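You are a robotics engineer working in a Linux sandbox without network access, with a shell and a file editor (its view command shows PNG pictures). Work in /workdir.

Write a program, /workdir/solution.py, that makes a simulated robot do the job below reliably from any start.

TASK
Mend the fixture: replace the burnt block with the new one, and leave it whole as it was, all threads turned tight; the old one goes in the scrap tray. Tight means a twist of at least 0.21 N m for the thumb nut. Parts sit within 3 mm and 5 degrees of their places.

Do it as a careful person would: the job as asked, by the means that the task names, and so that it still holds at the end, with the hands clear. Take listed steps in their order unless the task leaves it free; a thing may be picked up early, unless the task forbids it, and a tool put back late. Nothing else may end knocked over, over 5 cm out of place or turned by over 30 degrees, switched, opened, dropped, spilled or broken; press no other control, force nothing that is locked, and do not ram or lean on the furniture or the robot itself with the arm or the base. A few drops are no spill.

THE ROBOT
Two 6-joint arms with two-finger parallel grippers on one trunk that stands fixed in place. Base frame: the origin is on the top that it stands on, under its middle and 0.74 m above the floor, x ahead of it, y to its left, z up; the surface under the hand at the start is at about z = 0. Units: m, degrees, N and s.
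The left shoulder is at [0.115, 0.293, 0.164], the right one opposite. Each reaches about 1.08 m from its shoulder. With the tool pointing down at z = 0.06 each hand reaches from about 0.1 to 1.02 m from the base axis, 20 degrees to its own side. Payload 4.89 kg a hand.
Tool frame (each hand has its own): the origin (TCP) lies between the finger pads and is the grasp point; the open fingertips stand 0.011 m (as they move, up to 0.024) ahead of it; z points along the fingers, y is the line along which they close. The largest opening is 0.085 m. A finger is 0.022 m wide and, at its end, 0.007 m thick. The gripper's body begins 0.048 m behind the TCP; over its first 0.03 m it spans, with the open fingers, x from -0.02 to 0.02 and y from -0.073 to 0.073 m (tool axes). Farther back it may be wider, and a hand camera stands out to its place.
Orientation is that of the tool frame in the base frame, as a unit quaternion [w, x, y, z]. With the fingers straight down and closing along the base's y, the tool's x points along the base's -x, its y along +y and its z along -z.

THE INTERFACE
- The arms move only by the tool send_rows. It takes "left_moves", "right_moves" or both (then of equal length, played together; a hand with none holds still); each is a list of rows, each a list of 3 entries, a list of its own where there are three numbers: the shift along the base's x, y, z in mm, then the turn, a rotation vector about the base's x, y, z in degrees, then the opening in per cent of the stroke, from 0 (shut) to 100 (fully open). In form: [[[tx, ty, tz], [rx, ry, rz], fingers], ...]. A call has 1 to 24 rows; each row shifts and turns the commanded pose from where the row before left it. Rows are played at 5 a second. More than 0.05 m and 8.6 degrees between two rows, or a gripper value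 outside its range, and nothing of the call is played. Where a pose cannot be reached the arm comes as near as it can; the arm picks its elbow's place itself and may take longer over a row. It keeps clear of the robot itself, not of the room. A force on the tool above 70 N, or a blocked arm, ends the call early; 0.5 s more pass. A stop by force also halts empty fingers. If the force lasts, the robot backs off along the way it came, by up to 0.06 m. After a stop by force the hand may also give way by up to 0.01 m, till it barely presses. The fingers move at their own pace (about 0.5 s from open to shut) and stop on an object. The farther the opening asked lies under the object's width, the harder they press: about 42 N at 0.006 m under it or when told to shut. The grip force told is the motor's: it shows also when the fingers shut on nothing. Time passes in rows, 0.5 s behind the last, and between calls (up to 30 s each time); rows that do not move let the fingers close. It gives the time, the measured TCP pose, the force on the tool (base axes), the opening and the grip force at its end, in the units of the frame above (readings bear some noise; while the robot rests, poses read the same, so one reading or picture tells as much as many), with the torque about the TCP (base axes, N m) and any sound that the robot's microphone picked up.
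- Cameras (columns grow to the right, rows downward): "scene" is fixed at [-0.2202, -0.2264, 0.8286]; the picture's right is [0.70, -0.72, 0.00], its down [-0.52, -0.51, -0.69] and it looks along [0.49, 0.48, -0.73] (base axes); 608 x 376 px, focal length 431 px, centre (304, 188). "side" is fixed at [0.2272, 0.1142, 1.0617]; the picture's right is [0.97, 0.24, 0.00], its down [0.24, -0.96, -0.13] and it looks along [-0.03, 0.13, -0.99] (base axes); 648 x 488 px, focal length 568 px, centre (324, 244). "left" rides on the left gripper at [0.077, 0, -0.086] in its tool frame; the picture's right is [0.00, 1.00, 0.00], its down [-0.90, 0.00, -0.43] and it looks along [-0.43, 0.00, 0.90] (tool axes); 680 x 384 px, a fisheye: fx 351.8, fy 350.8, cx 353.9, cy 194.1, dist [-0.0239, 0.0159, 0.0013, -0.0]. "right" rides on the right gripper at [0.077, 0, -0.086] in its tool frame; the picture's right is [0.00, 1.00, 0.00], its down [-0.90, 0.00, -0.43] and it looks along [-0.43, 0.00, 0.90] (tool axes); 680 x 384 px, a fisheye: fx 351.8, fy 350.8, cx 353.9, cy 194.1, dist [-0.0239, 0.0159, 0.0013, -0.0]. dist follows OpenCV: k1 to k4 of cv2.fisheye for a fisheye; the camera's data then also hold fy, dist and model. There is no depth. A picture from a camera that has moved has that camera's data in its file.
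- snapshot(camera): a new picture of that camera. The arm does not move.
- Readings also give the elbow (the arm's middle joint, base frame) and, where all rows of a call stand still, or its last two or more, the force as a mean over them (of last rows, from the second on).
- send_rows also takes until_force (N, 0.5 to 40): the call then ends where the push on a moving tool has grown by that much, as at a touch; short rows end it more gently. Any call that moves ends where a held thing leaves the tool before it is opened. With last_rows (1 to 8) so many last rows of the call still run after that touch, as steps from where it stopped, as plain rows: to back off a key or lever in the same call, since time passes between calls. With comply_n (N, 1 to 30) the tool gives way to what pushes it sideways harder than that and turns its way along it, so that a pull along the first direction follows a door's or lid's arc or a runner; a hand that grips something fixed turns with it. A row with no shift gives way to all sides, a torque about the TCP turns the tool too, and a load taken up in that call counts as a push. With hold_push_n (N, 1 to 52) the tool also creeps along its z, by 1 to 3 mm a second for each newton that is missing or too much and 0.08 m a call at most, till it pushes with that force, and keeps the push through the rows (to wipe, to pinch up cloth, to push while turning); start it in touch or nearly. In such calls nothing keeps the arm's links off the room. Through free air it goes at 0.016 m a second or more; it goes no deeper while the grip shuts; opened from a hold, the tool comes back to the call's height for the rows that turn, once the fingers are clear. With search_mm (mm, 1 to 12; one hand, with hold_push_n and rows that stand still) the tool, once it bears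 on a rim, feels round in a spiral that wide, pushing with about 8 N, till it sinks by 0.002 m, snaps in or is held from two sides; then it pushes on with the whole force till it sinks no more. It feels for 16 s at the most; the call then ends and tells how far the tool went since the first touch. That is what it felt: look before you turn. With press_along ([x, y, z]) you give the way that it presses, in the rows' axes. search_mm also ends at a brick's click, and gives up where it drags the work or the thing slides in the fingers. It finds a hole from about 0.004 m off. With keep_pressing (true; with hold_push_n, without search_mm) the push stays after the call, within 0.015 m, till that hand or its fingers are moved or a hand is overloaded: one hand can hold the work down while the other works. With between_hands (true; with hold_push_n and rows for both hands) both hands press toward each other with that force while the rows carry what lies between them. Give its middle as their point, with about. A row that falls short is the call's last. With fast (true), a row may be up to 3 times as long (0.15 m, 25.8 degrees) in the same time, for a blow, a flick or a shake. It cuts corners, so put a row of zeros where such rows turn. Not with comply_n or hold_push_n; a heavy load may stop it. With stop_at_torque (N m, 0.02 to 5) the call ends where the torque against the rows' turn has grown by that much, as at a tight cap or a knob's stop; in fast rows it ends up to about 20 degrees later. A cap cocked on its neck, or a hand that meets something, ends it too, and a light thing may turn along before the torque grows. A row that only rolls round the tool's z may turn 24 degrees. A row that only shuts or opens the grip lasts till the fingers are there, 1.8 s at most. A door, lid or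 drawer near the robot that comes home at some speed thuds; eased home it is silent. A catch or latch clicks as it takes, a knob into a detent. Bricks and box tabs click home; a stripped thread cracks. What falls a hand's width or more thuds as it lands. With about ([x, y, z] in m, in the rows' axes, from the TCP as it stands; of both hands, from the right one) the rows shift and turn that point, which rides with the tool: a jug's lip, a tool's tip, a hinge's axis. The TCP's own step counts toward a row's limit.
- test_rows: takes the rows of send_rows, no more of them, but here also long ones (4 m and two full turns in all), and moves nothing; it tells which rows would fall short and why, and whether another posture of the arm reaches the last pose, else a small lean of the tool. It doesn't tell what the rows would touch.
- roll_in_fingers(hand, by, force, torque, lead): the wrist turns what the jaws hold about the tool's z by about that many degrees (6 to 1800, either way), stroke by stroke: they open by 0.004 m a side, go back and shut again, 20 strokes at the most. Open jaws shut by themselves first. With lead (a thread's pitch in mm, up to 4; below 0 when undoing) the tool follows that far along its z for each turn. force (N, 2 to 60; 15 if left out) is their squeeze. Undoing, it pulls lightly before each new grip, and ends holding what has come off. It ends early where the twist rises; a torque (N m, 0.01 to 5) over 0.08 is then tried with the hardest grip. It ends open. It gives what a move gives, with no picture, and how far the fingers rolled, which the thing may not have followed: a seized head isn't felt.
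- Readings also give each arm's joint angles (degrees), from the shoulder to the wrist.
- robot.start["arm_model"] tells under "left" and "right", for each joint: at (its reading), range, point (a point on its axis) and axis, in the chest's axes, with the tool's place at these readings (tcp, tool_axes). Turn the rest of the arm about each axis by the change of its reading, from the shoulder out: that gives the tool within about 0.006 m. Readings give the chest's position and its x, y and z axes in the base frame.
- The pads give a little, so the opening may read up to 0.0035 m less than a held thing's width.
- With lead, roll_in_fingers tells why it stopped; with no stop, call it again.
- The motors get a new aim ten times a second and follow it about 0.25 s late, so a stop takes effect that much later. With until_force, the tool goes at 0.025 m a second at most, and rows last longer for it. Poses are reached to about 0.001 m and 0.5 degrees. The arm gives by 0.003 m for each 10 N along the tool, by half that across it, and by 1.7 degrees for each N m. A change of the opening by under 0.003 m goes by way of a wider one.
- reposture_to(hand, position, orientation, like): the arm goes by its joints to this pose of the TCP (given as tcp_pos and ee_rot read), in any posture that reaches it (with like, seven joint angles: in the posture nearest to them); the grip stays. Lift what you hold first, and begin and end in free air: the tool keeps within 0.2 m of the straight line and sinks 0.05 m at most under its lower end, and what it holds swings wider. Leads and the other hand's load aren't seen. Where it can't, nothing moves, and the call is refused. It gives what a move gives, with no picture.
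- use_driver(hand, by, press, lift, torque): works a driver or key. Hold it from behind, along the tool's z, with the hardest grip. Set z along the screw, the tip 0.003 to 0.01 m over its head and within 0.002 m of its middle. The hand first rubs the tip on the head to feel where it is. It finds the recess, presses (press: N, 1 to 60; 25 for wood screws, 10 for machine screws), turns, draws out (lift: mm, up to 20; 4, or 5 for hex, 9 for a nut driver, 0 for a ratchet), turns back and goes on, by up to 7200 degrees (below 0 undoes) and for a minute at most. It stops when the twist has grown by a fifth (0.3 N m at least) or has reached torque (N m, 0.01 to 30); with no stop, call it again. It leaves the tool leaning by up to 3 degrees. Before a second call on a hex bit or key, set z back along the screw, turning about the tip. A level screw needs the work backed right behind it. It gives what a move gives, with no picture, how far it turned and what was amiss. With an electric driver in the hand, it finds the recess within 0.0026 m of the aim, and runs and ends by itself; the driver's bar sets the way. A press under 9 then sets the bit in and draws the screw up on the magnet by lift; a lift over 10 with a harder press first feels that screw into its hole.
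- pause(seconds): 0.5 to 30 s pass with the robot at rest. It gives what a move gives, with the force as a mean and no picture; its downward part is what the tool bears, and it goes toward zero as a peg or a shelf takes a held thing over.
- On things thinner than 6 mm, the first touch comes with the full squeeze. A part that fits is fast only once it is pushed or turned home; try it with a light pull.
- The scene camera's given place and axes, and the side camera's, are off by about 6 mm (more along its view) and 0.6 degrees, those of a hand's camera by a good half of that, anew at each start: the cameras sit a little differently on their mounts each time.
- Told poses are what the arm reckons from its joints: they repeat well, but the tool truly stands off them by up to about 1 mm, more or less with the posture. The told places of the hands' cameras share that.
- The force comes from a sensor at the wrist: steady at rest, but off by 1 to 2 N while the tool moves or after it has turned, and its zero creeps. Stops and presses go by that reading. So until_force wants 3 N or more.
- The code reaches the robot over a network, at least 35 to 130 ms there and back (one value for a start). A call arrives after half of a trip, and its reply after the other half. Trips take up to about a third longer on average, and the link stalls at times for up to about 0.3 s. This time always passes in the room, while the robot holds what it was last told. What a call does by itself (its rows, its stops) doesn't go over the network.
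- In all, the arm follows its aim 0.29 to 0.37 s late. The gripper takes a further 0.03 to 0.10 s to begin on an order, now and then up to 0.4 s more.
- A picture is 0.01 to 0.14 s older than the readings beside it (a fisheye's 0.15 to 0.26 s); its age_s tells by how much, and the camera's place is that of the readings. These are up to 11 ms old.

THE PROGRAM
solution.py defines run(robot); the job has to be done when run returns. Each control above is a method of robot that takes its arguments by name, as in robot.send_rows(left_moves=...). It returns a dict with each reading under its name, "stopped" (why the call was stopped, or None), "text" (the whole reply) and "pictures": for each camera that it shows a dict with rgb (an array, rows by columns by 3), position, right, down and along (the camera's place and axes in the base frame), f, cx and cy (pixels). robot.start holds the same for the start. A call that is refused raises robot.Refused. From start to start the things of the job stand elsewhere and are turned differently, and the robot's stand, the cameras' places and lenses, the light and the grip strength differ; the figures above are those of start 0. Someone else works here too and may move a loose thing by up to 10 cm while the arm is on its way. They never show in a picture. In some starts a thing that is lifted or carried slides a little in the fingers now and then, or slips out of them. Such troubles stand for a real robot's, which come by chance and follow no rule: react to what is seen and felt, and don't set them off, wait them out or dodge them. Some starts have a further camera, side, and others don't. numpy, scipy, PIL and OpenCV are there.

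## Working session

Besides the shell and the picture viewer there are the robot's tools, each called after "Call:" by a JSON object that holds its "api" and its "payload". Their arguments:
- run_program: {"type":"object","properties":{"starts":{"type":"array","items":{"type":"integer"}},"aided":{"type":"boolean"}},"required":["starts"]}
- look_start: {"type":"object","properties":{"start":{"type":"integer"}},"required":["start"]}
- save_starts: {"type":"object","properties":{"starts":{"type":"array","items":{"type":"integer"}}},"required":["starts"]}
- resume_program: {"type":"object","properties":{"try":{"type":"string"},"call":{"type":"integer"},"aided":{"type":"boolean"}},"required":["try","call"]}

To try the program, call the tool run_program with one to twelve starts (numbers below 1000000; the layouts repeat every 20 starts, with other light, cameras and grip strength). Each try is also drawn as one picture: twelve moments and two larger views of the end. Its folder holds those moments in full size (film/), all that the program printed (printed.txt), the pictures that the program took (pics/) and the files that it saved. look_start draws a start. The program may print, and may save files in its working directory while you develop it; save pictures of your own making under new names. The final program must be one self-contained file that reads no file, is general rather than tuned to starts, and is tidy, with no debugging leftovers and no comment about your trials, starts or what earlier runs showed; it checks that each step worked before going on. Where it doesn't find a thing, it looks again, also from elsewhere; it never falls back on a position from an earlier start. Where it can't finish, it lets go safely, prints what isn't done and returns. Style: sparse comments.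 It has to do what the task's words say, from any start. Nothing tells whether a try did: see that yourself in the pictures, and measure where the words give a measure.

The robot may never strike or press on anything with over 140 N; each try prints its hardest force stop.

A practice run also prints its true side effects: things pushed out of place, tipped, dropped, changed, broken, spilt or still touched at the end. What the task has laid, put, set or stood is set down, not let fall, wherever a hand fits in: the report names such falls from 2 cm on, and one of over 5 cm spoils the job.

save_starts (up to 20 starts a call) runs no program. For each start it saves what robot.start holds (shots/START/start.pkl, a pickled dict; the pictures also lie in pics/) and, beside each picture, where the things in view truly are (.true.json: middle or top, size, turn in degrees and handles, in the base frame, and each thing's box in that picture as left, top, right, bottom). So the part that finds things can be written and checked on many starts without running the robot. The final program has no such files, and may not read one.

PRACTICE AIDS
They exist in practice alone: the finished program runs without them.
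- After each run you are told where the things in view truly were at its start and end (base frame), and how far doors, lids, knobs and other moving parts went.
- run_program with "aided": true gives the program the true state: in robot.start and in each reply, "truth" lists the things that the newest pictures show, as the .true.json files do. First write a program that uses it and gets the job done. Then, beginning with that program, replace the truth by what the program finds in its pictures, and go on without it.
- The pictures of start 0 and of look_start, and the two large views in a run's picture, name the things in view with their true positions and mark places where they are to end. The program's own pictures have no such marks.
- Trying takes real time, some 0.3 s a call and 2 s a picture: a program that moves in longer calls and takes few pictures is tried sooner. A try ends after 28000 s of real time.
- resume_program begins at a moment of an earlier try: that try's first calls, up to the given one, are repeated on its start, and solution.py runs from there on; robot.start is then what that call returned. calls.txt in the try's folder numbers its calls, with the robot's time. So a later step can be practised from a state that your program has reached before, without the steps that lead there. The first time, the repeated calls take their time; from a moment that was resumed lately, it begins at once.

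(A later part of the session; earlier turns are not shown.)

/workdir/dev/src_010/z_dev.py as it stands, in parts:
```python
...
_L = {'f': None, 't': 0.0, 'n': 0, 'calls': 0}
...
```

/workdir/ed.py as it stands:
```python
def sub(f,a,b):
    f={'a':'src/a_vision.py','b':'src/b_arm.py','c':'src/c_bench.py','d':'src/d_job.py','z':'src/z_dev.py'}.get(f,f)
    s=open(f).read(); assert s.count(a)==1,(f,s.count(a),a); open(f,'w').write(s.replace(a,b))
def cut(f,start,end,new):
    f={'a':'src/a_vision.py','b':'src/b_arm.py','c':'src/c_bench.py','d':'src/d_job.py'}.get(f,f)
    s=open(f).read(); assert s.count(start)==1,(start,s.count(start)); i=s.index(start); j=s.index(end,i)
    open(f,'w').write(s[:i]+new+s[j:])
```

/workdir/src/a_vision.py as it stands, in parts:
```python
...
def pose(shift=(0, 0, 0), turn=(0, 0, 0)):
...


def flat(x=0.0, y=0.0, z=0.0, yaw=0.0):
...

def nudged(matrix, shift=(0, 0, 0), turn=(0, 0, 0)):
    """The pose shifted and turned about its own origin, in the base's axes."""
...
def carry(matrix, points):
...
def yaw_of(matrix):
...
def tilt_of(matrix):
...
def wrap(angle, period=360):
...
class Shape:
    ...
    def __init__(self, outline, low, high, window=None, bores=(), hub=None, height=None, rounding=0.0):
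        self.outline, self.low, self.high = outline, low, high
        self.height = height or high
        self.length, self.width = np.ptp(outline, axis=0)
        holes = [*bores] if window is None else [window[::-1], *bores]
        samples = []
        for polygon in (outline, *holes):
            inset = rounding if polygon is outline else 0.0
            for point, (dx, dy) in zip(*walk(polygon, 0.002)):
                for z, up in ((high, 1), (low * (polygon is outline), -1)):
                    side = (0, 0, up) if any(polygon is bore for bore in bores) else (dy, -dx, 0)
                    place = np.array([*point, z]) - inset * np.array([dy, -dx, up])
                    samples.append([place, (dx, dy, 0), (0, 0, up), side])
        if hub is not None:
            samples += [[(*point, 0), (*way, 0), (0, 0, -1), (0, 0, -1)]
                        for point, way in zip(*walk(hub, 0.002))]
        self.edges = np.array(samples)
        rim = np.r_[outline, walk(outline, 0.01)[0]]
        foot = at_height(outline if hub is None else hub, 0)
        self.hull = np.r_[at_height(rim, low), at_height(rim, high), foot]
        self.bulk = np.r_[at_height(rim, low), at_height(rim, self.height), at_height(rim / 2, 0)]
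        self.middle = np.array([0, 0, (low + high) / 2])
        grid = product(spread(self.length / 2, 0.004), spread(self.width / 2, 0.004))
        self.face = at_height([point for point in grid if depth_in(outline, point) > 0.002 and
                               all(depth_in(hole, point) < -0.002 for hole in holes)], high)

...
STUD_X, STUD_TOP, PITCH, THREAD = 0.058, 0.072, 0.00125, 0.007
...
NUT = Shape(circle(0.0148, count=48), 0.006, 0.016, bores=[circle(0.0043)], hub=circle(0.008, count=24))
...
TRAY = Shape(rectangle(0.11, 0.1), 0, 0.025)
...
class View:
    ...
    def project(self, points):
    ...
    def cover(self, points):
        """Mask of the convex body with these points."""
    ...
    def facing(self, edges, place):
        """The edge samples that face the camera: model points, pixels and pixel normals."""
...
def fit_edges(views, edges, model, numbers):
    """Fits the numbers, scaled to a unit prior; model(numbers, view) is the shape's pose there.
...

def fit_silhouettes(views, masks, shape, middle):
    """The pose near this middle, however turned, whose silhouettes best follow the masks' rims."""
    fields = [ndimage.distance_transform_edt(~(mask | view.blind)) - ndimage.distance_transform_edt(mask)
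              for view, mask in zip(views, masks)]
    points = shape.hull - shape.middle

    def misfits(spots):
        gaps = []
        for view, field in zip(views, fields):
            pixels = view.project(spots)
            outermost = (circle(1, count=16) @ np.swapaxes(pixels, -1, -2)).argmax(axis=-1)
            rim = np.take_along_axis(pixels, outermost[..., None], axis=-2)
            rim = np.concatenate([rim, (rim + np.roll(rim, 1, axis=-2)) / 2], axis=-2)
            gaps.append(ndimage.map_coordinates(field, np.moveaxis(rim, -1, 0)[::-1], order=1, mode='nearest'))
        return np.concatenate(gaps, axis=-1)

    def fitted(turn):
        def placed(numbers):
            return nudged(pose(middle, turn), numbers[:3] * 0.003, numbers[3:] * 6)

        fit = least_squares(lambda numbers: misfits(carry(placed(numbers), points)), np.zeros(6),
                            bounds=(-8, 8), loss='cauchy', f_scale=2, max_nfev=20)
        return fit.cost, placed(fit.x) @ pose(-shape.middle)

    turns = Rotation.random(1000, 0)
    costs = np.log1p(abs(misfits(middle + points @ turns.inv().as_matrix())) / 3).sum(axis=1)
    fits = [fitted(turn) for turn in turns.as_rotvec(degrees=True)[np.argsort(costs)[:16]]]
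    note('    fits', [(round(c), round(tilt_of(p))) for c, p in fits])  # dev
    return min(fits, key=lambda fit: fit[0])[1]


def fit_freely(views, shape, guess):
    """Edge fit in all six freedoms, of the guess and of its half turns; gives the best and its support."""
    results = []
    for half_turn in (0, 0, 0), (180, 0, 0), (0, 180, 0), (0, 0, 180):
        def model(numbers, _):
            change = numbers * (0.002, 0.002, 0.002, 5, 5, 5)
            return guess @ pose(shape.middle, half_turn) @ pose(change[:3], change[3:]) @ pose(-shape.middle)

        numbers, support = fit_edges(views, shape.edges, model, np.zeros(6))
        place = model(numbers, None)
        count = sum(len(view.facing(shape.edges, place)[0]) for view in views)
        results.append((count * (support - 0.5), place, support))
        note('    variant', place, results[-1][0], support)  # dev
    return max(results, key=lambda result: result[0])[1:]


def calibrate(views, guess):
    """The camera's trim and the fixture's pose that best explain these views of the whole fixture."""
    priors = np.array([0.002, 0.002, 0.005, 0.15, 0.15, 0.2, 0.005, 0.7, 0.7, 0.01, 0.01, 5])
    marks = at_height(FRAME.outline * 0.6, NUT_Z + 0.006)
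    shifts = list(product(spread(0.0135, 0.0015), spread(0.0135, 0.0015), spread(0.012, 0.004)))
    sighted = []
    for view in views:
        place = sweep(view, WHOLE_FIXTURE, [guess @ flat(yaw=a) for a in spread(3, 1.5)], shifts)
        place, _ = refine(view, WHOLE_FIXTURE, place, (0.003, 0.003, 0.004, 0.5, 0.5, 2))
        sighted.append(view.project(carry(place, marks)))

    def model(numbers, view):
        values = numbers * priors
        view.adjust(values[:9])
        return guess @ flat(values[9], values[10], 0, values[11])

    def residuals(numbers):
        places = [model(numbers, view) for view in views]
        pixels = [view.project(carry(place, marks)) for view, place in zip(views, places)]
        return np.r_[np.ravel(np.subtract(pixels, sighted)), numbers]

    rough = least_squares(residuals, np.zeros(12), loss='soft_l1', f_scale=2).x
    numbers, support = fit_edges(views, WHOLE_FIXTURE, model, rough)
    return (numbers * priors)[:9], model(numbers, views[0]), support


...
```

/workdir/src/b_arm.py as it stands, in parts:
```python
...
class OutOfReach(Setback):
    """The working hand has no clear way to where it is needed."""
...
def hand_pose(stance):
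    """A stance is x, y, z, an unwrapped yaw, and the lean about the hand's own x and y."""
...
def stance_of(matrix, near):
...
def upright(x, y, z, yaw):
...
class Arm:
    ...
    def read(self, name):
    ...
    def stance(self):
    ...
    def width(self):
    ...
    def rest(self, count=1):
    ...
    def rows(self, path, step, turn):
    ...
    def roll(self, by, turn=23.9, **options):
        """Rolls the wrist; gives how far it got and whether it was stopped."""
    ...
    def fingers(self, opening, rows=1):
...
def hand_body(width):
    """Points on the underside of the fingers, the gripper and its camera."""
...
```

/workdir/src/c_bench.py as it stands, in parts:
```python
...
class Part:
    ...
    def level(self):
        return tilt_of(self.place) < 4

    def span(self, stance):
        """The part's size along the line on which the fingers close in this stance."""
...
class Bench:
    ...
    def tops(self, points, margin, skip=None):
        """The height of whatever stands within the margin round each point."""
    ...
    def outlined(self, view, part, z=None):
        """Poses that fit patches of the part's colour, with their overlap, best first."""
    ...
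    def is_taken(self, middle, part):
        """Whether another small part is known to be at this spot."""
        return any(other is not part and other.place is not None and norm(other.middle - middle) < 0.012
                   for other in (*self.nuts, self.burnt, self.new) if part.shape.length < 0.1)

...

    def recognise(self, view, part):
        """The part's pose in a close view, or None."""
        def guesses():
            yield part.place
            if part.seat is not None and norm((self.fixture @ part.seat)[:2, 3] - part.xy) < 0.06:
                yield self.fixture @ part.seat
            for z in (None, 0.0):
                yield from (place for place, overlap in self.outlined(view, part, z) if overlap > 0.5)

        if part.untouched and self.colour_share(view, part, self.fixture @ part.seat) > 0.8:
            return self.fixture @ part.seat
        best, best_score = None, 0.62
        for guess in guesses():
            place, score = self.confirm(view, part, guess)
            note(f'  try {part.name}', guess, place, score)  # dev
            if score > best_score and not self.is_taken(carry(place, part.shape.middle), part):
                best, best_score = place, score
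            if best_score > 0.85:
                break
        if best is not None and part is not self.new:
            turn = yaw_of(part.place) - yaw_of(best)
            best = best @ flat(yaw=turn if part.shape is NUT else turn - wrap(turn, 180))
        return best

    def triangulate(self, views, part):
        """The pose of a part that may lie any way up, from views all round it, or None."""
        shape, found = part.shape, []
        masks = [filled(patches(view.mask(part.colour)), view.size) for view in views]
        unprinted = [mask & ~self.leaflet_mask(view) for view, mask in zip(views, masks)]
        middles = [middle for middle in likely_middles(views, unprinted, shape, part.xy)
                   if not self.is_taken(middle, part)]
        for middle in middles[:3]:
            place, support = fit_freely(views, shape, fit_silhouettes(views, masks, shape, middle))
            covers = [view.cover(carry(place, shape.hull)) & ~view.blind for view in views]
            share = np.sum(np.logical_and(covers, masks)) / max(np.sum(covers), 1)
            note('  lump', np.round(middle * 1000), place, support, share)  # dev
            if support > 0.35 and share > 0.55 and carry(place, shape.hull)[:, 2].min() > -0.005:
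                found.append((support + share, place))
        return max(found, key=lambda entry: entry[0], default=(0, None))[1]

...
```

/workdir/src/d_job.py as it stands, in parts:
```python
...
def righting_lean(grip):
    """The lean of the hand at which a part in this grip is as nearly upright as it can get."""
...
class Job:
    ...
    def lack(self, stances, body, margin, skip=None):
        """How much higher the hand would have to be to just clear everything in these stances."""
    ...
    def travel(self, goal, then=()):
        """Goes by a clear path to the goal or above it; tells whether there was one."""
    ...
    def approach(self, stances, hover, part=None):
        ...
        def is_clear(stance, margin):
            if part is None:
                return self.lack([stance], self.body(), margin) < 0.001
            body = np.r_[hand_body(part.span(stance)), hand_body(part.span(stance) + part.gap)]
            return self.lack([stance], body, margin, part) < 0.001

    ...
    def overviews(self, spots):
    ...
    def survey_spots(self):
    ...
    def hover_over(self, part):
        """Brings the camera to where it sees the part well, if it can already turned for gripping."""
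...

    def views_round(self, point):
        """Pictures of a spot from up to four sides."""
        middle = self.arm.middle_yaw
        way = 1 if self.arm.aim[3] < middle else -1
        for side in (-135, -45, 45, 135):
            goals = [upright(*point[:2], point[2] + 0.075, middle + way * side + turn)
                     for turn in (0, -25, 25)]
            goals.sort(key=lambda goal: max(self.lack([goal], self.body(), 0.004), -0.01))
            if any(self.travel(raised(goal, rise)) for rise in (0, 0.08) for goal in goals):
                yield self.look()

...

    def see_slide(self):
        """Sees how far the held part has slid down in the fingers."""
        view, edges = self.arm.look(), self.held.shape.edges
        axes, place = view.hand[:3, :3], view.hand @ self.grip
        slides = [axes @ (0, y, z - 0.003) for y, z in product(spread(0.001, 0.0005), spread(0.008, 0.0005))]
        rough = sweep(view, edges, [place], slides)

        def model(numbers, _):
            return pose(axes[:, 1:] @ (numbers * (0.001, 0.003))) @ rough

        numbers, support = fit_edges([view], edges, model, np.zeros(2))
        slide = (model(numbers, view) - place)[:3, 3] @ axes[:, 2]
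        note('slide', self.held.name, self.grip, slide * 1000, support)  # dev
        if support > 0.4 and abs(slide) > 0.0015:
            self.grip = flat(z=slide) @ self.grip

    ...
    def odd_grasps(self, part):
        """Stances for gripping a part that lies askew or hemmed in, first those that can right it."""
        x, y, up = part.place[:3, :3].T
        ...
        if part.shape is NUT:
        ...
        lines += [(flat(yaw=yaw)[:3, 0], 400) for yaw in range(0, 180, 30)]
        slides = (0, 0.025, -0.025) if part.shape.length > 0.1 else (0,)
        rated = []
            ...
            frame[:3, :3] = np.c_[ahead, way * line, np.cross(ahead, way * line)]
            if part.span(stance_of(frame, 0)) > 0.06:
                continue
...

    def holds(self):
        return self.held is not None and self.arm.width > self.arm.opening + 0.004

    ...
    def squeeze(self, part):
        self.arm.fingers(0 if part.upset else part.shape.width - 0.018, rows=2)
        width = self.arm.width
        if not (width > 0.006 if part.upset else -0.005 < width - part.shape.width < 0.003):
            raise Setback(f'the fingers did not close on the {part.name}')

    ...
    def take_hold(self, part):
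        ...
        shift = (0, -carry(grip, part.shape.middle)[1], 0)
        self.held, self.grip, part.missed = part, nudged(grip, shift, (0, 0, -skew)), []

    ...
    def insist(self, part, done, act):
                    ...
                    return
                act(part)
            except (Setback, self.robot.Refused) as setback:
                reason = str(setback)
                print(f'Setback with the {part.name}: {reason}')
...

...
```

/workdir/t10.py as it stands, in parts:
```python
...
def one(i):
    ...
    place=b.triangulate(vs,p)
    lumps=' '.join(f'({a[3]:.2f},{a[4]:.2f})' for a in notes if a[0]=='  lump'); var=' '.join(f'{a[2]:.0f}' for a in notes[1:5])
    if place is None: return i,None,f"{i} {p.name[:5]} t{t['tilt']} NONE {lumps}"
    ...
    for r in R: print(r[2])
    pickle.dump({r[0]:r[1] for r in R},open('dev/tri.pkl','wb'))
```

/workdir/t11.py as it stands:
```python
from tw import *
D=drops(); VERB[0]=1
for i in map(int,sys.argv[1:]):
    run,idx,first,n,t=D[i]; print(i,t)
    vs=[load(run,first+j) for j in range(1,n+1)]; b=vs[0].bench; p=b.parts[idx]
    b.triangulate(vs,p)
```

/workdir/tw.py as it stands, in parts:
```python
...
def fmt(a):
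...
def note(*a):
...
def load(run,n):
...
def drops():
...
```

```bash
cd /workdir && cat > e7.py <<'E'
from ed import *
cut('a','def fit_silhouettes','def fit_freely','''def fit_silhouettes(views, masks, shape, middle):
    """Poses near this middle, however turned, whose silhouettes follow the masks' rims; best first."""
    points = shape.hull - shape.middle
    ball = middle + Rotation.random(200, 0).apply((0, 0, norm(points, axis=1).max() + 0.008))
    gaps, rims = [], []
    for view, mask in zip(views, masks):
        outside = ~(mask | view.blind)
        gaps.append(ndimage.distance_transform_edt(outside))
        rim = np.argwhere(mask & ndimage.binary_dilation(outside) & view.cover(ball))[:, ::-1]
        rims.append(np.random.default_rng(0).permutation(rim)[:100])

    def misfits(place):
        errors = []
        for view, gap, rim in zip(views, gaps, rims):
            pixels = view.project(carry(place, points))
            corners = pixels[cv2.convexHull(np.float32(pixels), returnPoints=False)[:, 0]]
            normals = (np.roll(corners, -1, axis=0) - corners)[:, ::-1] * (1, -1)
            normals /= norm(normals, axis=1)[:, None] + 1e-12
            errors.append((rim @ normals.T - (corners * normals).sum(axis=1)).max(axis=1))
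            errors.append(ndimage.map_coordinates(gap, pixels.T[::-1], order=1, mode='nearest'))
        return np.concatenate(errors)

    def fitted(guess):
        def placed(numbers):
            return nudged(guess, numbers[:3] * 0.003, numbers[3:] * 6)

        def softened(numbers):
            errors = misfits(placed(numbers))
            return np.sign(errors) * np.sqrt(np.log1p((errors / 3) ** 2))

        fit = least_squares(softened, np.zeros(6), bounds=(-8, 8), max_nfev=20)
        return fit.cost, placed(fit.x) @ pose(-shape.middle)

    guesses = [pose(middle, turn) for turn in Rotation.random(600, 0).as_rotvec(degrees=True)]
    guesses.sort(key=lambda guess: np.log1p(abs(misfits(guess)) / 3).sum())
    fits = sorted(map(fitted, guesses[:8] + guesses[8:120:14]), key=lambda fit: fit[0])
    note('    fits', [(round(c), round(tilt_of(p))) for c, p in fits])  # dev
    return fits[0][1]


''')
E
python e7.py; python t11.py 5 6 11 26 53 61 67 73 | grep -v variant | cut -c1-200;  OMP_NUM_THREADS=1 OPENBLAS_NUM_THREADS=1 python t10.py > dev/t10.txt; grep "NONE\|BAD\|thumb" dev/t10.txt
```

```text
5 {'name': 'burnt block', 'centre': [0.106, 0.079, 0.012], 'size': [0.044, 0.03, 0.024], 'yaw': -170.0, 'tilt': 0, 'foot_top_z': [0.0, 0.024]}
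    fits [(57, 3), (57, 3), (57, 3), (57, 3), (73, 177), (73, 177), (73, 177), (76, 5), (76, 5), (77, 6), (83, 177), (83, 177), (133, 30), (144, 37), (157, 42), (205, 109)]
  lump [106.  79.   8.] [107.5 79.4 -0.2 y-170.2 t0.6] 0.93 0.92
6 {'name': 'burnt block', 'centre': [0.368, 0.08, 0.012], 'size': [0.044, 0.03, 0.024], 'yaw': -171.0, 'tilt': 180, 'foot_top_z': [0.0, 0.024]}
    fits [(160, 179), (160, 179), (160, 179), (169, 2), (174, 5), (174, 5), (174, 5), (174, 5), (175, 179), (175, 179), (175, 179), (223, 141), (227, 35), (227, 35), (229, 130), (271, 70)]
  lump [368.  80.  12.] [368.7 79.8 23.8 y145.7 t179.4] 0.95 0.93
11 {'name': 'new block', 'centre': [0.194, -0.015, 0.012], 'size': [0.044, 0.03, 0.024], 'yaw': 26.0, 'tilt': 0, 'foot_top_z': [0.0, 0.024]}
    fits [(90, 2), (90, 2), (90, 2), (110, 179), (110, 179), (110, 179), (110, 179), (110, 179), (114, 1), (114, 1), (136, 167), (137, 166), (139, 48), (143, 165), (148, 132), (206, 90)]
  lump [194. -15.  12.] [194.4 -14.8 -0.1 y25.9 t0.2] 0.95 0.89
26 {'name': 'thumb nut', 'centre': [0.061, 0.052, 0.008], 'size': [0.03, 0.03, 0.016], 'yaw': 92.0, 'tilt': 180, 'foot_top_z': [0.0, 0.016]}
    fits [(133, 116), (133, 116), (133, 116), (140, 97), (140, 96), (140, 97), (140, 97), (140, 96), (141, 100), (141, 100), (141, 100), (141, 101), (141, 101), (156, 161), (159, 155), (259, 107)]
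  lump [65. 52.  8.] [55.4 43.8 6.2 y46.4 t70.5] 0.40 0.90
53 {'name': 'thumb nut', 'centre': [0.399, 0.015, 0.008], 'size': [0.03, 0.03, 0.016], 'yaw': 169.0, 'tilt': 180, 'foot_top_z': [0.0, 0.016]}
    fits [(71, 24), (71, 24), (71, 24), (71, 24), (71, 24), (71, 24), (73, 154), (74, 154), (74, 153), (74, 153), (74, 153), (92, 148), (98, 29), (98, 29), (106, 152), (107, 23)]
  lump [399.  15.   8.] [399.1 18.5 -1.2 y142.6 t26.3] 0.43 0.93
61 {'name': 'new block', 'centre': [0.078, -0.037, 0.012], 'size': [0.044, 0.03, 0.024], 'yaw': 61.0, 'tilt': 0, 'foot_top_z': [0.0, 0.024]}
    fits [(67, 8), (84, 39), (84, 39), (85, 9), (87, 158), (87, 158), (87, 157), (88, 172), (92, 24), (92, 23), (94, 144), (94, 144), (112, 116), (113, 98), (144, 92), (155, 85)]
  lump [ 78. -37.  12.] [78.4 -37.0 -0.7 y61.1 t0.7] 0.96 0.89
67 {'name': 'burnt block', 'centre': [0.383, 0.222, 0.015], 'size': [0.044, 0.03, 0.024], 'yaw': 103.0, 'tilt': 90, 'foot_top_z': [0.0, 0.03]}
    fits [(155, 90), (155, 90), (155, 90), (155, 90), (168, 89), (168, 89), (168, 89), (168, 90), (175, 89), (175, 89), (175, 89), (218, 88), (219, 89), (226, 87), (286, 89), (308, 80)]
  lump [387. 222.   0.] [394.2 224.1 14.8 y103.8 t90.8] 0.77 0.82
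    fits [(426, 64), (484, 114), (484, 113), (485, 68), (486, 67), (486, 66), (488, 63), (492, 112), (492, 113), (494, 113), (499, 113), (501, 113), (504, 112), (536, 116), (540, 98), (555, 72)]
  lump [335. 154.  20.] [352.0 156.7 23.8 y97.0 t61.4] 0.42 0.23
73 {'name': 'new block', 'centre': [0.37, 0.182, 0.012], 'size': [0.044, 0.03, 0.024], 'yaw': -142.0, 'tilt': 0, 'foot_top_z': [0.0, 0.024]}
    fits [(101, 2), (101, 1), (114, 4), (114, 175), (114, 22), (114, 22), (114, 22), (115, 40), (124, 173), (131, 158), (132, 140), (134, 39), (138, 155), (144, 158), (144, 158), (176, 91)]
  lump [370. 182.  12.] [369.7 181.8 0.0 y-141.6 t0.3] 0.97 0.90
0 thumb t180 NONE (0.40,0.94)
1 thumb t180 e[1. 1. 1.] dt-1 [148 93 93 149] (0.89,0.94) 3s 
2 thumb t180 e[1. 0. 1.] dt-0 [98 149 150 98] (0.89,0.95) 3s 
3 thumb t180 e[ 1. -0.  1.] dt-0 [131 86 83 125] (0.84,0.93) 3s 
16 thumb t180 e[-0.  1.  1.] dt-1 [129 87 88 129] (0.84,0.92) 3s 
17 thumb t90 e[-0.  1. -0.] dt1 [33 7 10 31] (0.61,0.79) 4s 
21 burnt t90 e[-3.  1.  2.] dt86 [-11 13 -10 15] (0.54,0.86) 2s BAD
26 thumb t180 NONE (0.40,0.90)
39 thumb t0 e[-1.  0. -0.] dt1 [39 113 114 37] (0.89,0.92) 3s 
52 thumb t0 e[1. 1. 3.] dt30 [-83 -44 -44 -86] (0.35,0.93) 3s BAD
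53 thumb t180 e[ 0. -0. -2.] dt-154 [-20 -54 -54 -22] (0.43,0.93) 4s BAD
54 thumb t0 e[ 0.  1. -0.] dt1 [-77 124 124 -77] (0.92,0.91) 3s 
64 thumb t180 e[-1. -0.  1.] dt-0 [142 97 98 141] (0.87,0.93) 3s 
65 thumb t0 e[-0. -0.  0.] dt1 [-57 124 124 -57] (0.93,0.92) 3s 
66 thumb t180 NONE (0.40,0.93)
68 burnt t0 NONE (0.50,0.92)
```

```bash
cd /workdir && cat > e8.py <<'E'
from ed import *
sub('a','''    return fits[0][1]
''','''    return [place for _, place in fits]
''')
cut('a','def fit_freely','def calibrate','''def on_nearest_face(place, shape):
    """The pose tipped about the shape's middle until one of its axes is plumb."""
    axis = place[:3, abs(place[2, :3]).argmax()]
    tip = Rotation.align_vectors([(0, 0, np.sign(axis[2]))], [axis])[0].as_rotvec(degrees=True)
    return nudged(place @ pose(shape.middle), turn=tip) @ pose(-shape.middle)


def fit_freely(views, shape, guesses):
    """Edge fit in all six freedoms, from the best guess and its half turns; gives pose and support."""
    def fitted(guess, turn=(0, 0, 0)):
        def model(numbers, _):
            change = numbers * (0.002, 0.002, 0.002, 5, 5, 5)
            return guess @ pose(shape.middle, turn) @ pose(change[:3], change[3:]) @ pose(-shape.middle)

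        numbers, support = fit_edges(views, shape.edges, model, np.zeros(6))
        place = model(numbers, None)
        count = sum(len(view.facing(shape.edges, place)[0]) for view in views)
        note('    variant', place, count * (support - 0.5), support)  # dev
        return count * (support - 0.5), place, support

    axes, unlike = slice(2 if shape is NUT else 0, 3), []
    for guess in (option for guess in guesses for option in (guess, on_nearest_face(guess, shape))):
        if all(abs(np.diag(inv(other) @ guess)[axes]).min() < 0.99 for other in unlike):
            unlike.append(guess)
    rough = max(map(fitted, unlike[:8]), key=lambda fit: fit[2])[1]
    return max((fitted(rough, turn) for turn in 180 * np.eye(4, 3)), key=lambda fit: fit[0])[1:]


''')
sub('c','support > 0.35 and share > 0.55','support > 0.5 and share > 0.55')
sub('c','.min() > -0.005','.min() > -0.004')
E
python e8.py; sed -i "s/for a in notes\[1:5\])/for a in notes[-5:-1] if 'variant' in a[0])/" t10.py; OMP_NUM_THREADS=1 OPENBLAS_NUM_THREADS=1 python t10.py > dev/t10.txt; grep "NONE\|BAD\|thumb" dev/t10.txt; python t11.py 53 21
```

```text
0 thumb t180 e[ 1. -0.  1.] dt-1 [92 92 156 152] (0.90,0.92) 4s 
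1 thumb t180 e[1. 1. 1.] dt-0 [93 93 146 146] (0.88,0.94) 4s 
2 thumb t180 e[1. 0. 1.] dt-0 [102 102 152 152] (0.89,0.95) 4s 
3 thumb t180 e[ 1. -0.  1.] dt-0 [86 85 132 135] (0.85,0.93) 4s 
16 thumb t180 e[-0.  1.  1.] dt-0 [86 88 140 144] (0.87,0.92) 5s 
17 thumb t90 e[-0.  1. -0.] dt1 [12 12 29 22] (0.60,0.78) 3s 
26 thumb t180 e[ 1. -1.  1.] dt-1 [83 84 124 124] (0.82,0.87) 4s 
39 thumb t0 e[-1.  0. -0.] dt1 [120 122 45 40] (0.92,0.92) 3s 
52 thumb t0 e[1. 0. 0.] dt0 [38 38 119 119] (0.91,0.90) 3s 
53 thumb t180 e[ 1. -0.  1.] dt-1 [118 118 82 81] (0.80,0.90) 3s 
54 thumb t0 e[ 0.  1. -0.] dt0 [120 120 43 43] (0.91,0.91) 3s 
64 thumb t180 e[-1. -0.  1.] dt-0 [97 98 137 135] (0.85,0.93) 3s 
65 thumb t0 e[-0. -0.  0.] dt0 [56 52 127 124] (0.94,0.92) 3s 
66 thumb t180 e[-1. -0.  1.] dt-1 [81 82 127 127] (0.83,0.90) 5s 
53 {'name': 'thumb nut', 'centre': [0.399, 0.015, 0.008], 'size': [0.03, 0.03, 0.016], 'yaw': 169.0, 'tilt': 180, 'foot_top_z': [0.0, 0.016]}
    fits [(71, 24), (71, 24), (71, 24), (71, 24), (71, 24), (71, 24), (73, 154), (74, 154), (74, 153), (74, 153), (74, 153), (92, 148), (98, 29), (98, 29), (106, 152), (107, 23)]
    variant [399.1 18.5 -1.2 y142.6 t26.3] -20.00 0.43
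    variant [399.7 14.4 -4.9 y142.0 t0.6] 79.00 0.77
    variant [393.3 15.4 17.6 y-167.5 t148.7] -62.50 0.34
    variant [399.8 17.0 16.7 y81.5 t167.8] -21.56 0.44
    variant [399.8 14.7 16.8 y140.5 t179.2] 118.00 0.80
    variant [399.8 14.7 16.8 y-28.9 t179.2] 118.00 0.80
    variant [399.7 14.5 -4.9 y-38.0 t0.6] 82.00 0.78
    variant [399.7 14.5 -4.9 y142.0 t0.6] 81.00 0.78
  lump [399.  15.   8.] [399.8 14.7 16.8 y140.5 t179.2] 0.80 0.90
21 {'name': 'burnt block', 'centre': [0.402, 0.118, 0.015], 'size': [0.044, 0.03, 0.024], 'yaw': -92.0, 'tilt': 90, 'foot_top_z': [0.0, 0.03]}
    fits [(308, 171), (313, 93), (313, 93), (313, 93), (313, 92), (314, 92), (318, 93), (318, 94), (318, 93), (323, 87), (329, 90), (336, 90), (345, 87), (352, 48), (384, 80), (384, 80)]
    variant [398.6 118.6 28.7 y-58.3 t175.0] -11.00 0.47
    variant [398.6 118.6 28.6 y-55.8 t175.1] -12.00 0.47
    variant [413.7 118.1 14.8 y-92.3 t90.4] 126.00 0.89
    variant [395.7 118.9 14.7 y87.7 t89.7] 108.00 0.83
    variant [393.1 118.6 19.9 y-118.1 t89.2] -64.50 0.29
    variant [395.6 119.0 14.8 y88.7 t89.8] 90.00 0.78
    variant [391.6 119.0 13.7 y-90.7 t51.9] -59.50 0.33
    variant [408.6 114.4 14.5 y26.2 t78.2] -58.00 0.31
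    variant [395.7 118.8 14.7 y-92.1 t89.6] 103.00 0.82
    variant [395.7 118.9 14.7 y87.8 t89.7] 108.00 0.83
    variant [413.7 118.1 14.9 y87.5 t90.4] 100.00 0.82
    variant [413.7 118.1 14.8 y-92.3 t90.4] 127.00 0.89
  lump [402. 118.  16.] [413.7 118.1 14.8 y-92.3 t90.4] 0.89 0.94
```

```bash
cd /workdir && cat > e9.py <<'E'
from ed import *
sub('a','''        self.length, self.width = np.ptp(outline, axis=0)
''','''        self.length, self.width = np.ptp(outline, axis=0)
        self.is_plate = window is not None
''')
for f in ('src/c_bench.py','src/d_job.py'):
    s=open(f).read().replace('part.shape.length > 0.1','part.shape.is_plate').replace('if part.shape.length < 0.1','if not part.shape.is_plate'); open(f,'w').write(s)
sub('c','return tilt_of(self.place) < 4','return tilt_of(self.place) < (2 if self.shape.is_plate else 4)')
sub('c','''    def recognise(self, view, part):
''','''    def recognise(self, view, part, best_score=0.62):
''')
sub('c','''        best, best_score = None, 0.62
''','''        best = None
''')
sub('c','''                found.append((support + share, place))
''','''                if shape.is_plate and place[2, 2] < 0:
                    place = place @ pose(2 * shape.middle, (180, 0, 0))
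                found.append((support + share, place))
''')
cut('d','    def views_round(self','    def see_slide','''    def views_round(self, part):
        """Pictures of a part from up to four sides, taken clear of any way in which it may lie."""
        arm, middle = self.arm, self.arm.middle_yaw
        around = np.clip(self.bench.tops(part.middle[None], 0.06, part)[0], TRAY.high, STUD_TOP)
        z = max(part.top, around) + (0.085 if part.shape.is_plate else 0.055)
        way = 1 if arm.aim[3] < middle else -1
        arm.fingers(Arm.STROKE)
        for side in (-135, -45, 45, 135):
            goals = [upright(*part.xy, z, middle + way * side + turn) for turn in (0, -25, 25)]
            goals.sort(key=lambda goal: max(self.lack([goal], self.body(), 0.004), -0.01))
            inward = upright(*np.clip(self.bench.fixture[:2, 3] - part.xy, -0.05, 0.05), 0.04, 0)
            if any(self.travel(goal + shift) for shift in (0, inward) for goal in goals):
                yield self.look()

    def look_closely(self, part):
        """Finds a level part near where it is expected."""
        for _ in range(3):
            self.hover_over(part)
            place = self.bench.recognise(self.look(), part)
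            note('locate', part.name, place)  # dev
            if place is None:
                break
            expected, part.place = part.xy, place
            if norm(part.xy - expected) < 0.015:
                return True
        return False

    def look_all_round(self, part):
        """Finds a part that may have tumbled, and the things that it may have knocked aside."""
        bench = self.bench
        for _ in range(3):
            views = list(self.views_round(part))
            place = bench.triangulate(views, part) if len(views) > 1 else None
            note('all round', part.name, len(views), place)  # dev
            if place is None:
                return False
            expected, part.place = part.xy, place
            if norm(part.xy - expected) < 0.04:
                break
        part.upset = not part.level
        if part.level:
            part.place = flat(*part.xy, part.z * (part.z > 0.003), yaw_of(part.place))
        for other, view in product(bench.parts, views[::2]):
            if other is not part and other.z < 0.01:
                place = bench.recognise(view, other, 0.8)
                if place is not None and norm(place[:2, 3] - part.xy) < 0.15:
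                    other.place = place
        return True

    def locate(self, part):
        """Sees where the part is now; if it has gone, looks for it from above and all over the bench."""
        def found_at(place):
            last, part.place = part.place, place
            looks = [self.look_closely] * (not part.upset) + [self.look_all_round] * (not self.held)
            for look in looks:
                with suppress(OutOfReach):
                    if look(part):
                        return True
            part.place = last
            return False

        if found_at(part.place):
            return
        tried = []
        around = [(*(part.xy + shift), 15) for shift in ((0.05, 0), (-0.03, 0.07))]
        for view in self.overviews(around + self.survey_spots()):
            for place, overlap in self.bench.outlined(view, part)[:2]:
                middle = carry(place, part.shape.middle)
                if (overlap > 0.5 and not self.bench.is_taken(middle, part) and
                        all(norm(middle - other) > 0.04 for other in tried)):
                    tried.append(middle)
                    if found_at(place):
                        return
        raise OutOfReach(f'the {part.name} is not to be seen within reach')

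''')
cut('d','''            if part.span(stance_of(frame, 0)) > 0.06:''','    def holds(self','''            span = part.span(stance_of(frame, 0))
            if span > 0.06:
                continue
            body = gripping_body(span, part.gap)
            aligned = np.clip(np.degrees(np.arctan2(up @ ahead, up @ frame[:3, 2])), -25, 55)
            for lean, slide in product({-25, 0, 30, 55, round(aligned)}, slides):
                hand = pose(x * slide) @ frame @ pose(turn=(0, lean, 0)) @ flat(z=0.018)
                hand[2, 3] += max(self.lack([stance_of(hand, 0)], body, 0.0005, part) + 0.0015, 0)
                bite = (part.middle + x * slide)[2] - carry(hand, body)[:, 2].min()
                grip = inv(hand) @ part.place
                final = righting_lean(grip)
                left_over = tilt_of(pose(turn=(*final, 0)) @ grip)
                effort = (3 * left_over + 0.5 * abs(lean) + 0.6 * norm(final) + 100 * abs(line[2]) +
                          0.1 * abs(wrap(yaw_of(frame) - self.arm.middle_yaw)) +
                          1000 * abs(slide) + 20000 * max(0.003 - bite, 0))
                if bite > -0.002:
                    rated.append((cost + effort, stance_of(hand, 0)))
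        return [stance for _, stance in sorted(rated, key=lambda entry: entry[0])]

''')
sub('d','''            body = np.r_[hand_body(part.span(stance)), hand_body(part.span(stance) + part.gap)]
            return self.lack([stance], body, margin, part) < 0.001''','''            return self.lack([stance], gripping_body(part.span(stance), part.gap), margin, part) < 0.001''')
s=open('src/b_arm.py').read()+'''

def gripping_body(width, gap):
    """The hand's points both before and after it closes on this width."""
    return np.r_[hand_body(width), hand_body(width + gap)]
'''
open('src/b_arm.py','w').write(s)
sub('d','''        width = self.arm.width
        if not (width > 0.006 if part.upset else -0.005 < width - part.shape.width < 0.003):
''','''        span = part.span(self.arm.aim) if part.upset else part.shape.width
        if not (0.006 if part.upset else span - 0.005) < self.arm.width < span + 0.002:
''')
sub('d','''        self.held, self.grip, part.missed = part, nudged(grip, shift, (0, 0, -skew)), []''','''        self.held, self.grip = part, nudged(grip, shift, (0, 0, -skew))
        note('hold', part.name, self.grip, np.round(self.arm.aim[3:]), self.arm.width * 1000)  # dev''')
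sub('d','''                act(part)
''','''                act(part)
                part.missed.clear()
''')
E
python e9.py
cat > dev/x_slip.py <<'E'


_S = {'n': 0}
_play = Arm.play
def _slip_play(self, rows, **options):
    job = _L['job']
    if 'rng' not in _S: _S['rng'] = np.random.default_rng(int(abs(self.robot.start['right_tcp_pos'][0]) * 1e4) + _SEED)
    rng = _S['rng']
    side = [i for i, r in enumerate(rows) if np.hypot(*r[0][:2]) > 2]
    if job.held and not job.held.upset and not options and len(side) >= 3 and _S['n'] < _MAX and rng.random() < _P[job.held.name]:
        _S['n'] += 1
        k = rng.integers(1, side[-1] + 2)
        keep = self.opening
        wide = float(100 * min(self.width + 0.006, 0.085) / 0.085)
        _play(self, rows[:k] + [[r[0], r[1], wide] for r in rows[k:k + 2]] + [[[0, 0, 0], [0, 0, 0], wide]])
        _play(self, self.rest(2))
        note('INJECT', job.held.name, np.round(self.stance[:3] * 1000))
        return 'injected: the held thing left the tool'
    return _play(self, rows, **options)
Arm.play = _slip_play
_lar = Job.look_all_round
def _spy_lar(self, part):
    ok = _lar(self, part)
    ts = [t for t in (_L['truth'] or []) if t['name'].startswith(part.name)]
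    if ts:
        t = min(ts, key=lambda t: norm(t['centre'] - part.middle))
        note('TRUTH', part.name, ok, 'err', np.round((carry(part.place, (0, 0, part.shape.height / 2)) - t['centre']) * 1000), 'tilt', round(tilt_of(part.place)), t['tilt'], t['centre'])
    return ok
Job.look_all_round = _spy_lar
_SEED, _MAX, _P = 0, 7, {'thumb nut': 0.55, 'nest frame': 0.25, 'guide plate': 0.25, 'burnt block': 0.25, 'new block': 0.5}
E
./build.sh dev dev/x_slip.py
cat > t12.py <<'E'
from tw import *
import types
D=drops(); P=pickle.load(open('dev/tri.pkl','rb')); st=pickle.load(open('shots/0/start.pkl','rb'))
for i in map(int,sys.argv[1:]):
    run,idx,first,n,t=D[i]; v=load(run,first+1)
    j=Job(types.SimpleNamespace(start=st)); j.arm,j.idle=j.idle,j.arm; j.bench=v.bench; p=j.bench.parts[idx]; p.place=P[i]
    if p.shape.is_plate and p.place[2,2]<0: p.place=p.place@pose(2*p.shape.middle,(180,0,0))
    t0=time.time(); g=j.odd_grasps(p); print(i,p.name,fmt(p.place),len(g),f'{time.time()-t0:.1f}s')
    for s in g[:3]:
        grip=inv(hand_pose(s))@p.place; f=righting_lean(grip)
        print('   ',np.round(s*[1e3,1e3,1e3,1,1,1]),'span',round(p.span(s)*1000),'final',f.round(),'left',round(tilt_of(pose(turn=(*f,0))@grip)))
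E
python t12.py 0 17 9 14 22 34 51 63 66 72
```

```text
1845 solution.py
0 thumb nut [215.8 92.9 16.6 y-34.7 t179.3] 43 0.2s
    [211.  87.  28.  51.  -0. -25.] span 30 final [-0. 62.] left 92
    [209.  90.  28.  21.  -0. -25.] span 30 final [ 0. 62.] left 92
    [208.  94.  28.  -9.  -1. -25.] span 30 final [-0. 62.] left 93
17 thumb nut [392.7 66.1 14.1 y-177.4 t91.1] 16 0.2s
    [409.  55.  37. 115.  31. -23.] span 30 final [-0. 62.] left 4
    [406.  61.  37. 122.  30.   0.] span 30 final [-0. 62.] left 29
    [410.  53.  37. -66. -31.  27.] span 30 final [ -0. -25.] left 36
9 new block [439.4 64.4 20.4 y-170.7 t90.3] 14 0.1s
    [423.  72.  39. -58.  31. -23.] span 44 final [-0. 62.] left 3
    [420.  80.  37. 113. -34.  49.] span 44 final [  0. -25.] left 10
    [427.  66.  38. -51.  30.  -0.] span 44 final [-0. 62.] left 28
14 nest frame [371.8 56.5 14.8 y139.5 t12.6] 18 0.1s
    [377.  57.  37. -41.  -9.   9.] span 50 final [-0.  0.] left 0
    [375.  59.  37. -40.  -9.   0.] span 50 final [-0. -9.] left 0
    [358.  73.  41. -41.  -9.   9.] span 50 final [-0.  0.] left 0
22 new block [391.1 297.5 23.5 y127.2 t179.5] 61 0.1s
    [384. 295.  31.  23.   0. -25.] span 30 final [-0. 62.] left 93
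    [388. 305.  31. -67.   0. -25.] span 44 final [-0. 62.] left 93
    [394. 291.  31. 113.  -0. -25.] span 44 final [-0. 62.] left 93
34 new block [225.0 99.8 31.9 y-119.5 t128.2] 59 0.1s
    [ 240.  102.   48. -155.  -19.  -24.] span 30 final [ 0. 62.] left 44
    [240. 111.  51. -54. -38.  -0.] span 18 final [40.  0.] left 50
    [240. 111.  51. 126.  38.   0.] span 18 final [-40.  -0.] left 50
51 guide plate [425.5 105.4 24.6 y70.2 t89.9] 70 0.2s
    [421. 107.  43.  70.   0.   0.] span 10 final [40.  0.] left 50
    [ 421.  107.   43. -110.   -0.   -0.] span 10 final [-40.  -0.] left 50
    [424. 116.  40.  70.   0.  30.] span 10 final [40.  0.] left 50
63 nest frame [297.0 -58.6 29.9 y-142.1 t14.8] 27 0.1s
    [298. -64.  52.  38.  13.  -7.] span 50 final [-0.  0.] left 0
    [300. -63.  53.  39.  13.   0.] span 50 final [-0.  7.] left 0
    [ 298.  -64.   52. -142.  -13.    7.] span 50 final [ 0. -0.] left 0
66 thumb nut [288.4 -87.4 16.9 y-172.1 t179.2] 32 0.2s
    [285. -94.  32.  66.  -0. -25.] span 30 final [ 0. 62.] left 92
    [289. -95.  32.  96.   0. -25.] span 30 final [-0. 62.] left 92
    [288. -80.  32. -84.  -0. -25.] span 30 final [-0. 62.] left 94
72 new block [403.4 76.0 23.1 y123.9 t89.8] 6 0.1s
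    [395.  85.  46.   3.   0. -25.] span 18 final [40. -0.] left 50
    [ 394.   85.   45. -177.   -0.   30.] span 18 final [-40.  -0.] left 50
    [ 388.   84.   33. -178.   -0.   55.] span 18 final [-40.   0.] left 50
```

```bash
cd /workdir && ls && cat build.sh && wc -l src/* solution.py && cat dev/x_slip.py
```

```text
build.sh
dev
e1.py
e2.py
e3.py
e4.py
e5.py
e6.py
e7.py
e8.py
e9.py
ed.py
lg.sh
m.py
mm.py
mont.py
mounts.pkl
ortho.py
pics
runs
shots
solution.py
src
start0
t1.py
t10.py
t11.py
t12.py
t2.py
t2b.py
t3.py
t4.py
t5.py
t6.py
t7.py
t8.py
t9.py
t_col.py
tv.py
tw.py
v
#!/bin/bash
cd /workdir
if [ "$1" = final ]; then cat src/[a-d]_*.py | grep -v '# dev$' > solution.py; else cat src/[a-d]_*.py src/z_dev.py $2 > solution.py; fi
python -c "import solution" && wc -l solution.py
   501 src/a_vision.py
   202 src/b_arm.py
   253 src/c_bench.py
   807 src/d_job.py
    52 src/z_dev.py
  1845 solution.py
  3660 total


_S = {'n': 0}
_play = Arm.play
def _slip_play(self, rows, **options):
    job = _L['job']
    if 'rng' not in _S: _S['rng'] = np.random.default_rng(int(abs(self.robot.start['right_tcp_pos'][0]) * 1e4) + _SEED)
    rng = _S['rng']
    side = [i for i, r in enumerate(rows) if np.hypot(*r[0][:2]) > 2]
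    if job.held and not job.held.upset and not options and len(side) >= 3 and _S['n'] < _MAX and rng.random() < _P[job.held.name]:
        _S['n'] += 1
        k = rng.integers(1, side[-1] + 2)
        keep = self.opening
        wide = float(100 * min(self.width + 0.006, 0.085) / 0.085)
        _play(self, rows[:k] + [[r[0], r[1], wide] for r in rows[k:k + 2]] + [[[0, 0, 0], [0, 0, 0], wide]])
        _play(self, self.rest(2))
        note('INJECT', job.held.name, np.round(self.stance[:3] * 1000))
        return 'injected: the held thing left the tool'
    return _play(self, rows, **options)
Arm.play = _slip_play
_lar = Job.look_all_round
def _spy_lar(self, part):
    ok = _lar(self, part)
    ts = [t for t in (_L['truth'] or []) if t['name'].startswith(part.name)]
    if ts:
        t = min(ts, key=lambda t: norm(t['centre'] - part.middle))
        note('TRUTH', part.name, ok, 'err', np.round((carry(part.place, (0, 0, part.shape.height / 2)) - t['centre']) * 1000), 'tilt', round(tilt_of(part.place)), t['tilt'], t['centre'])
    return ok
Job.look_all_round = _spy_lar
_SEED, _MAX, _P = 0, 7, {'thumb nut': 0.55, 'nest frame': 0.25, 'guide plate': 0.25, 'burnt block': 0.25, 'new block': 0.5}
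```

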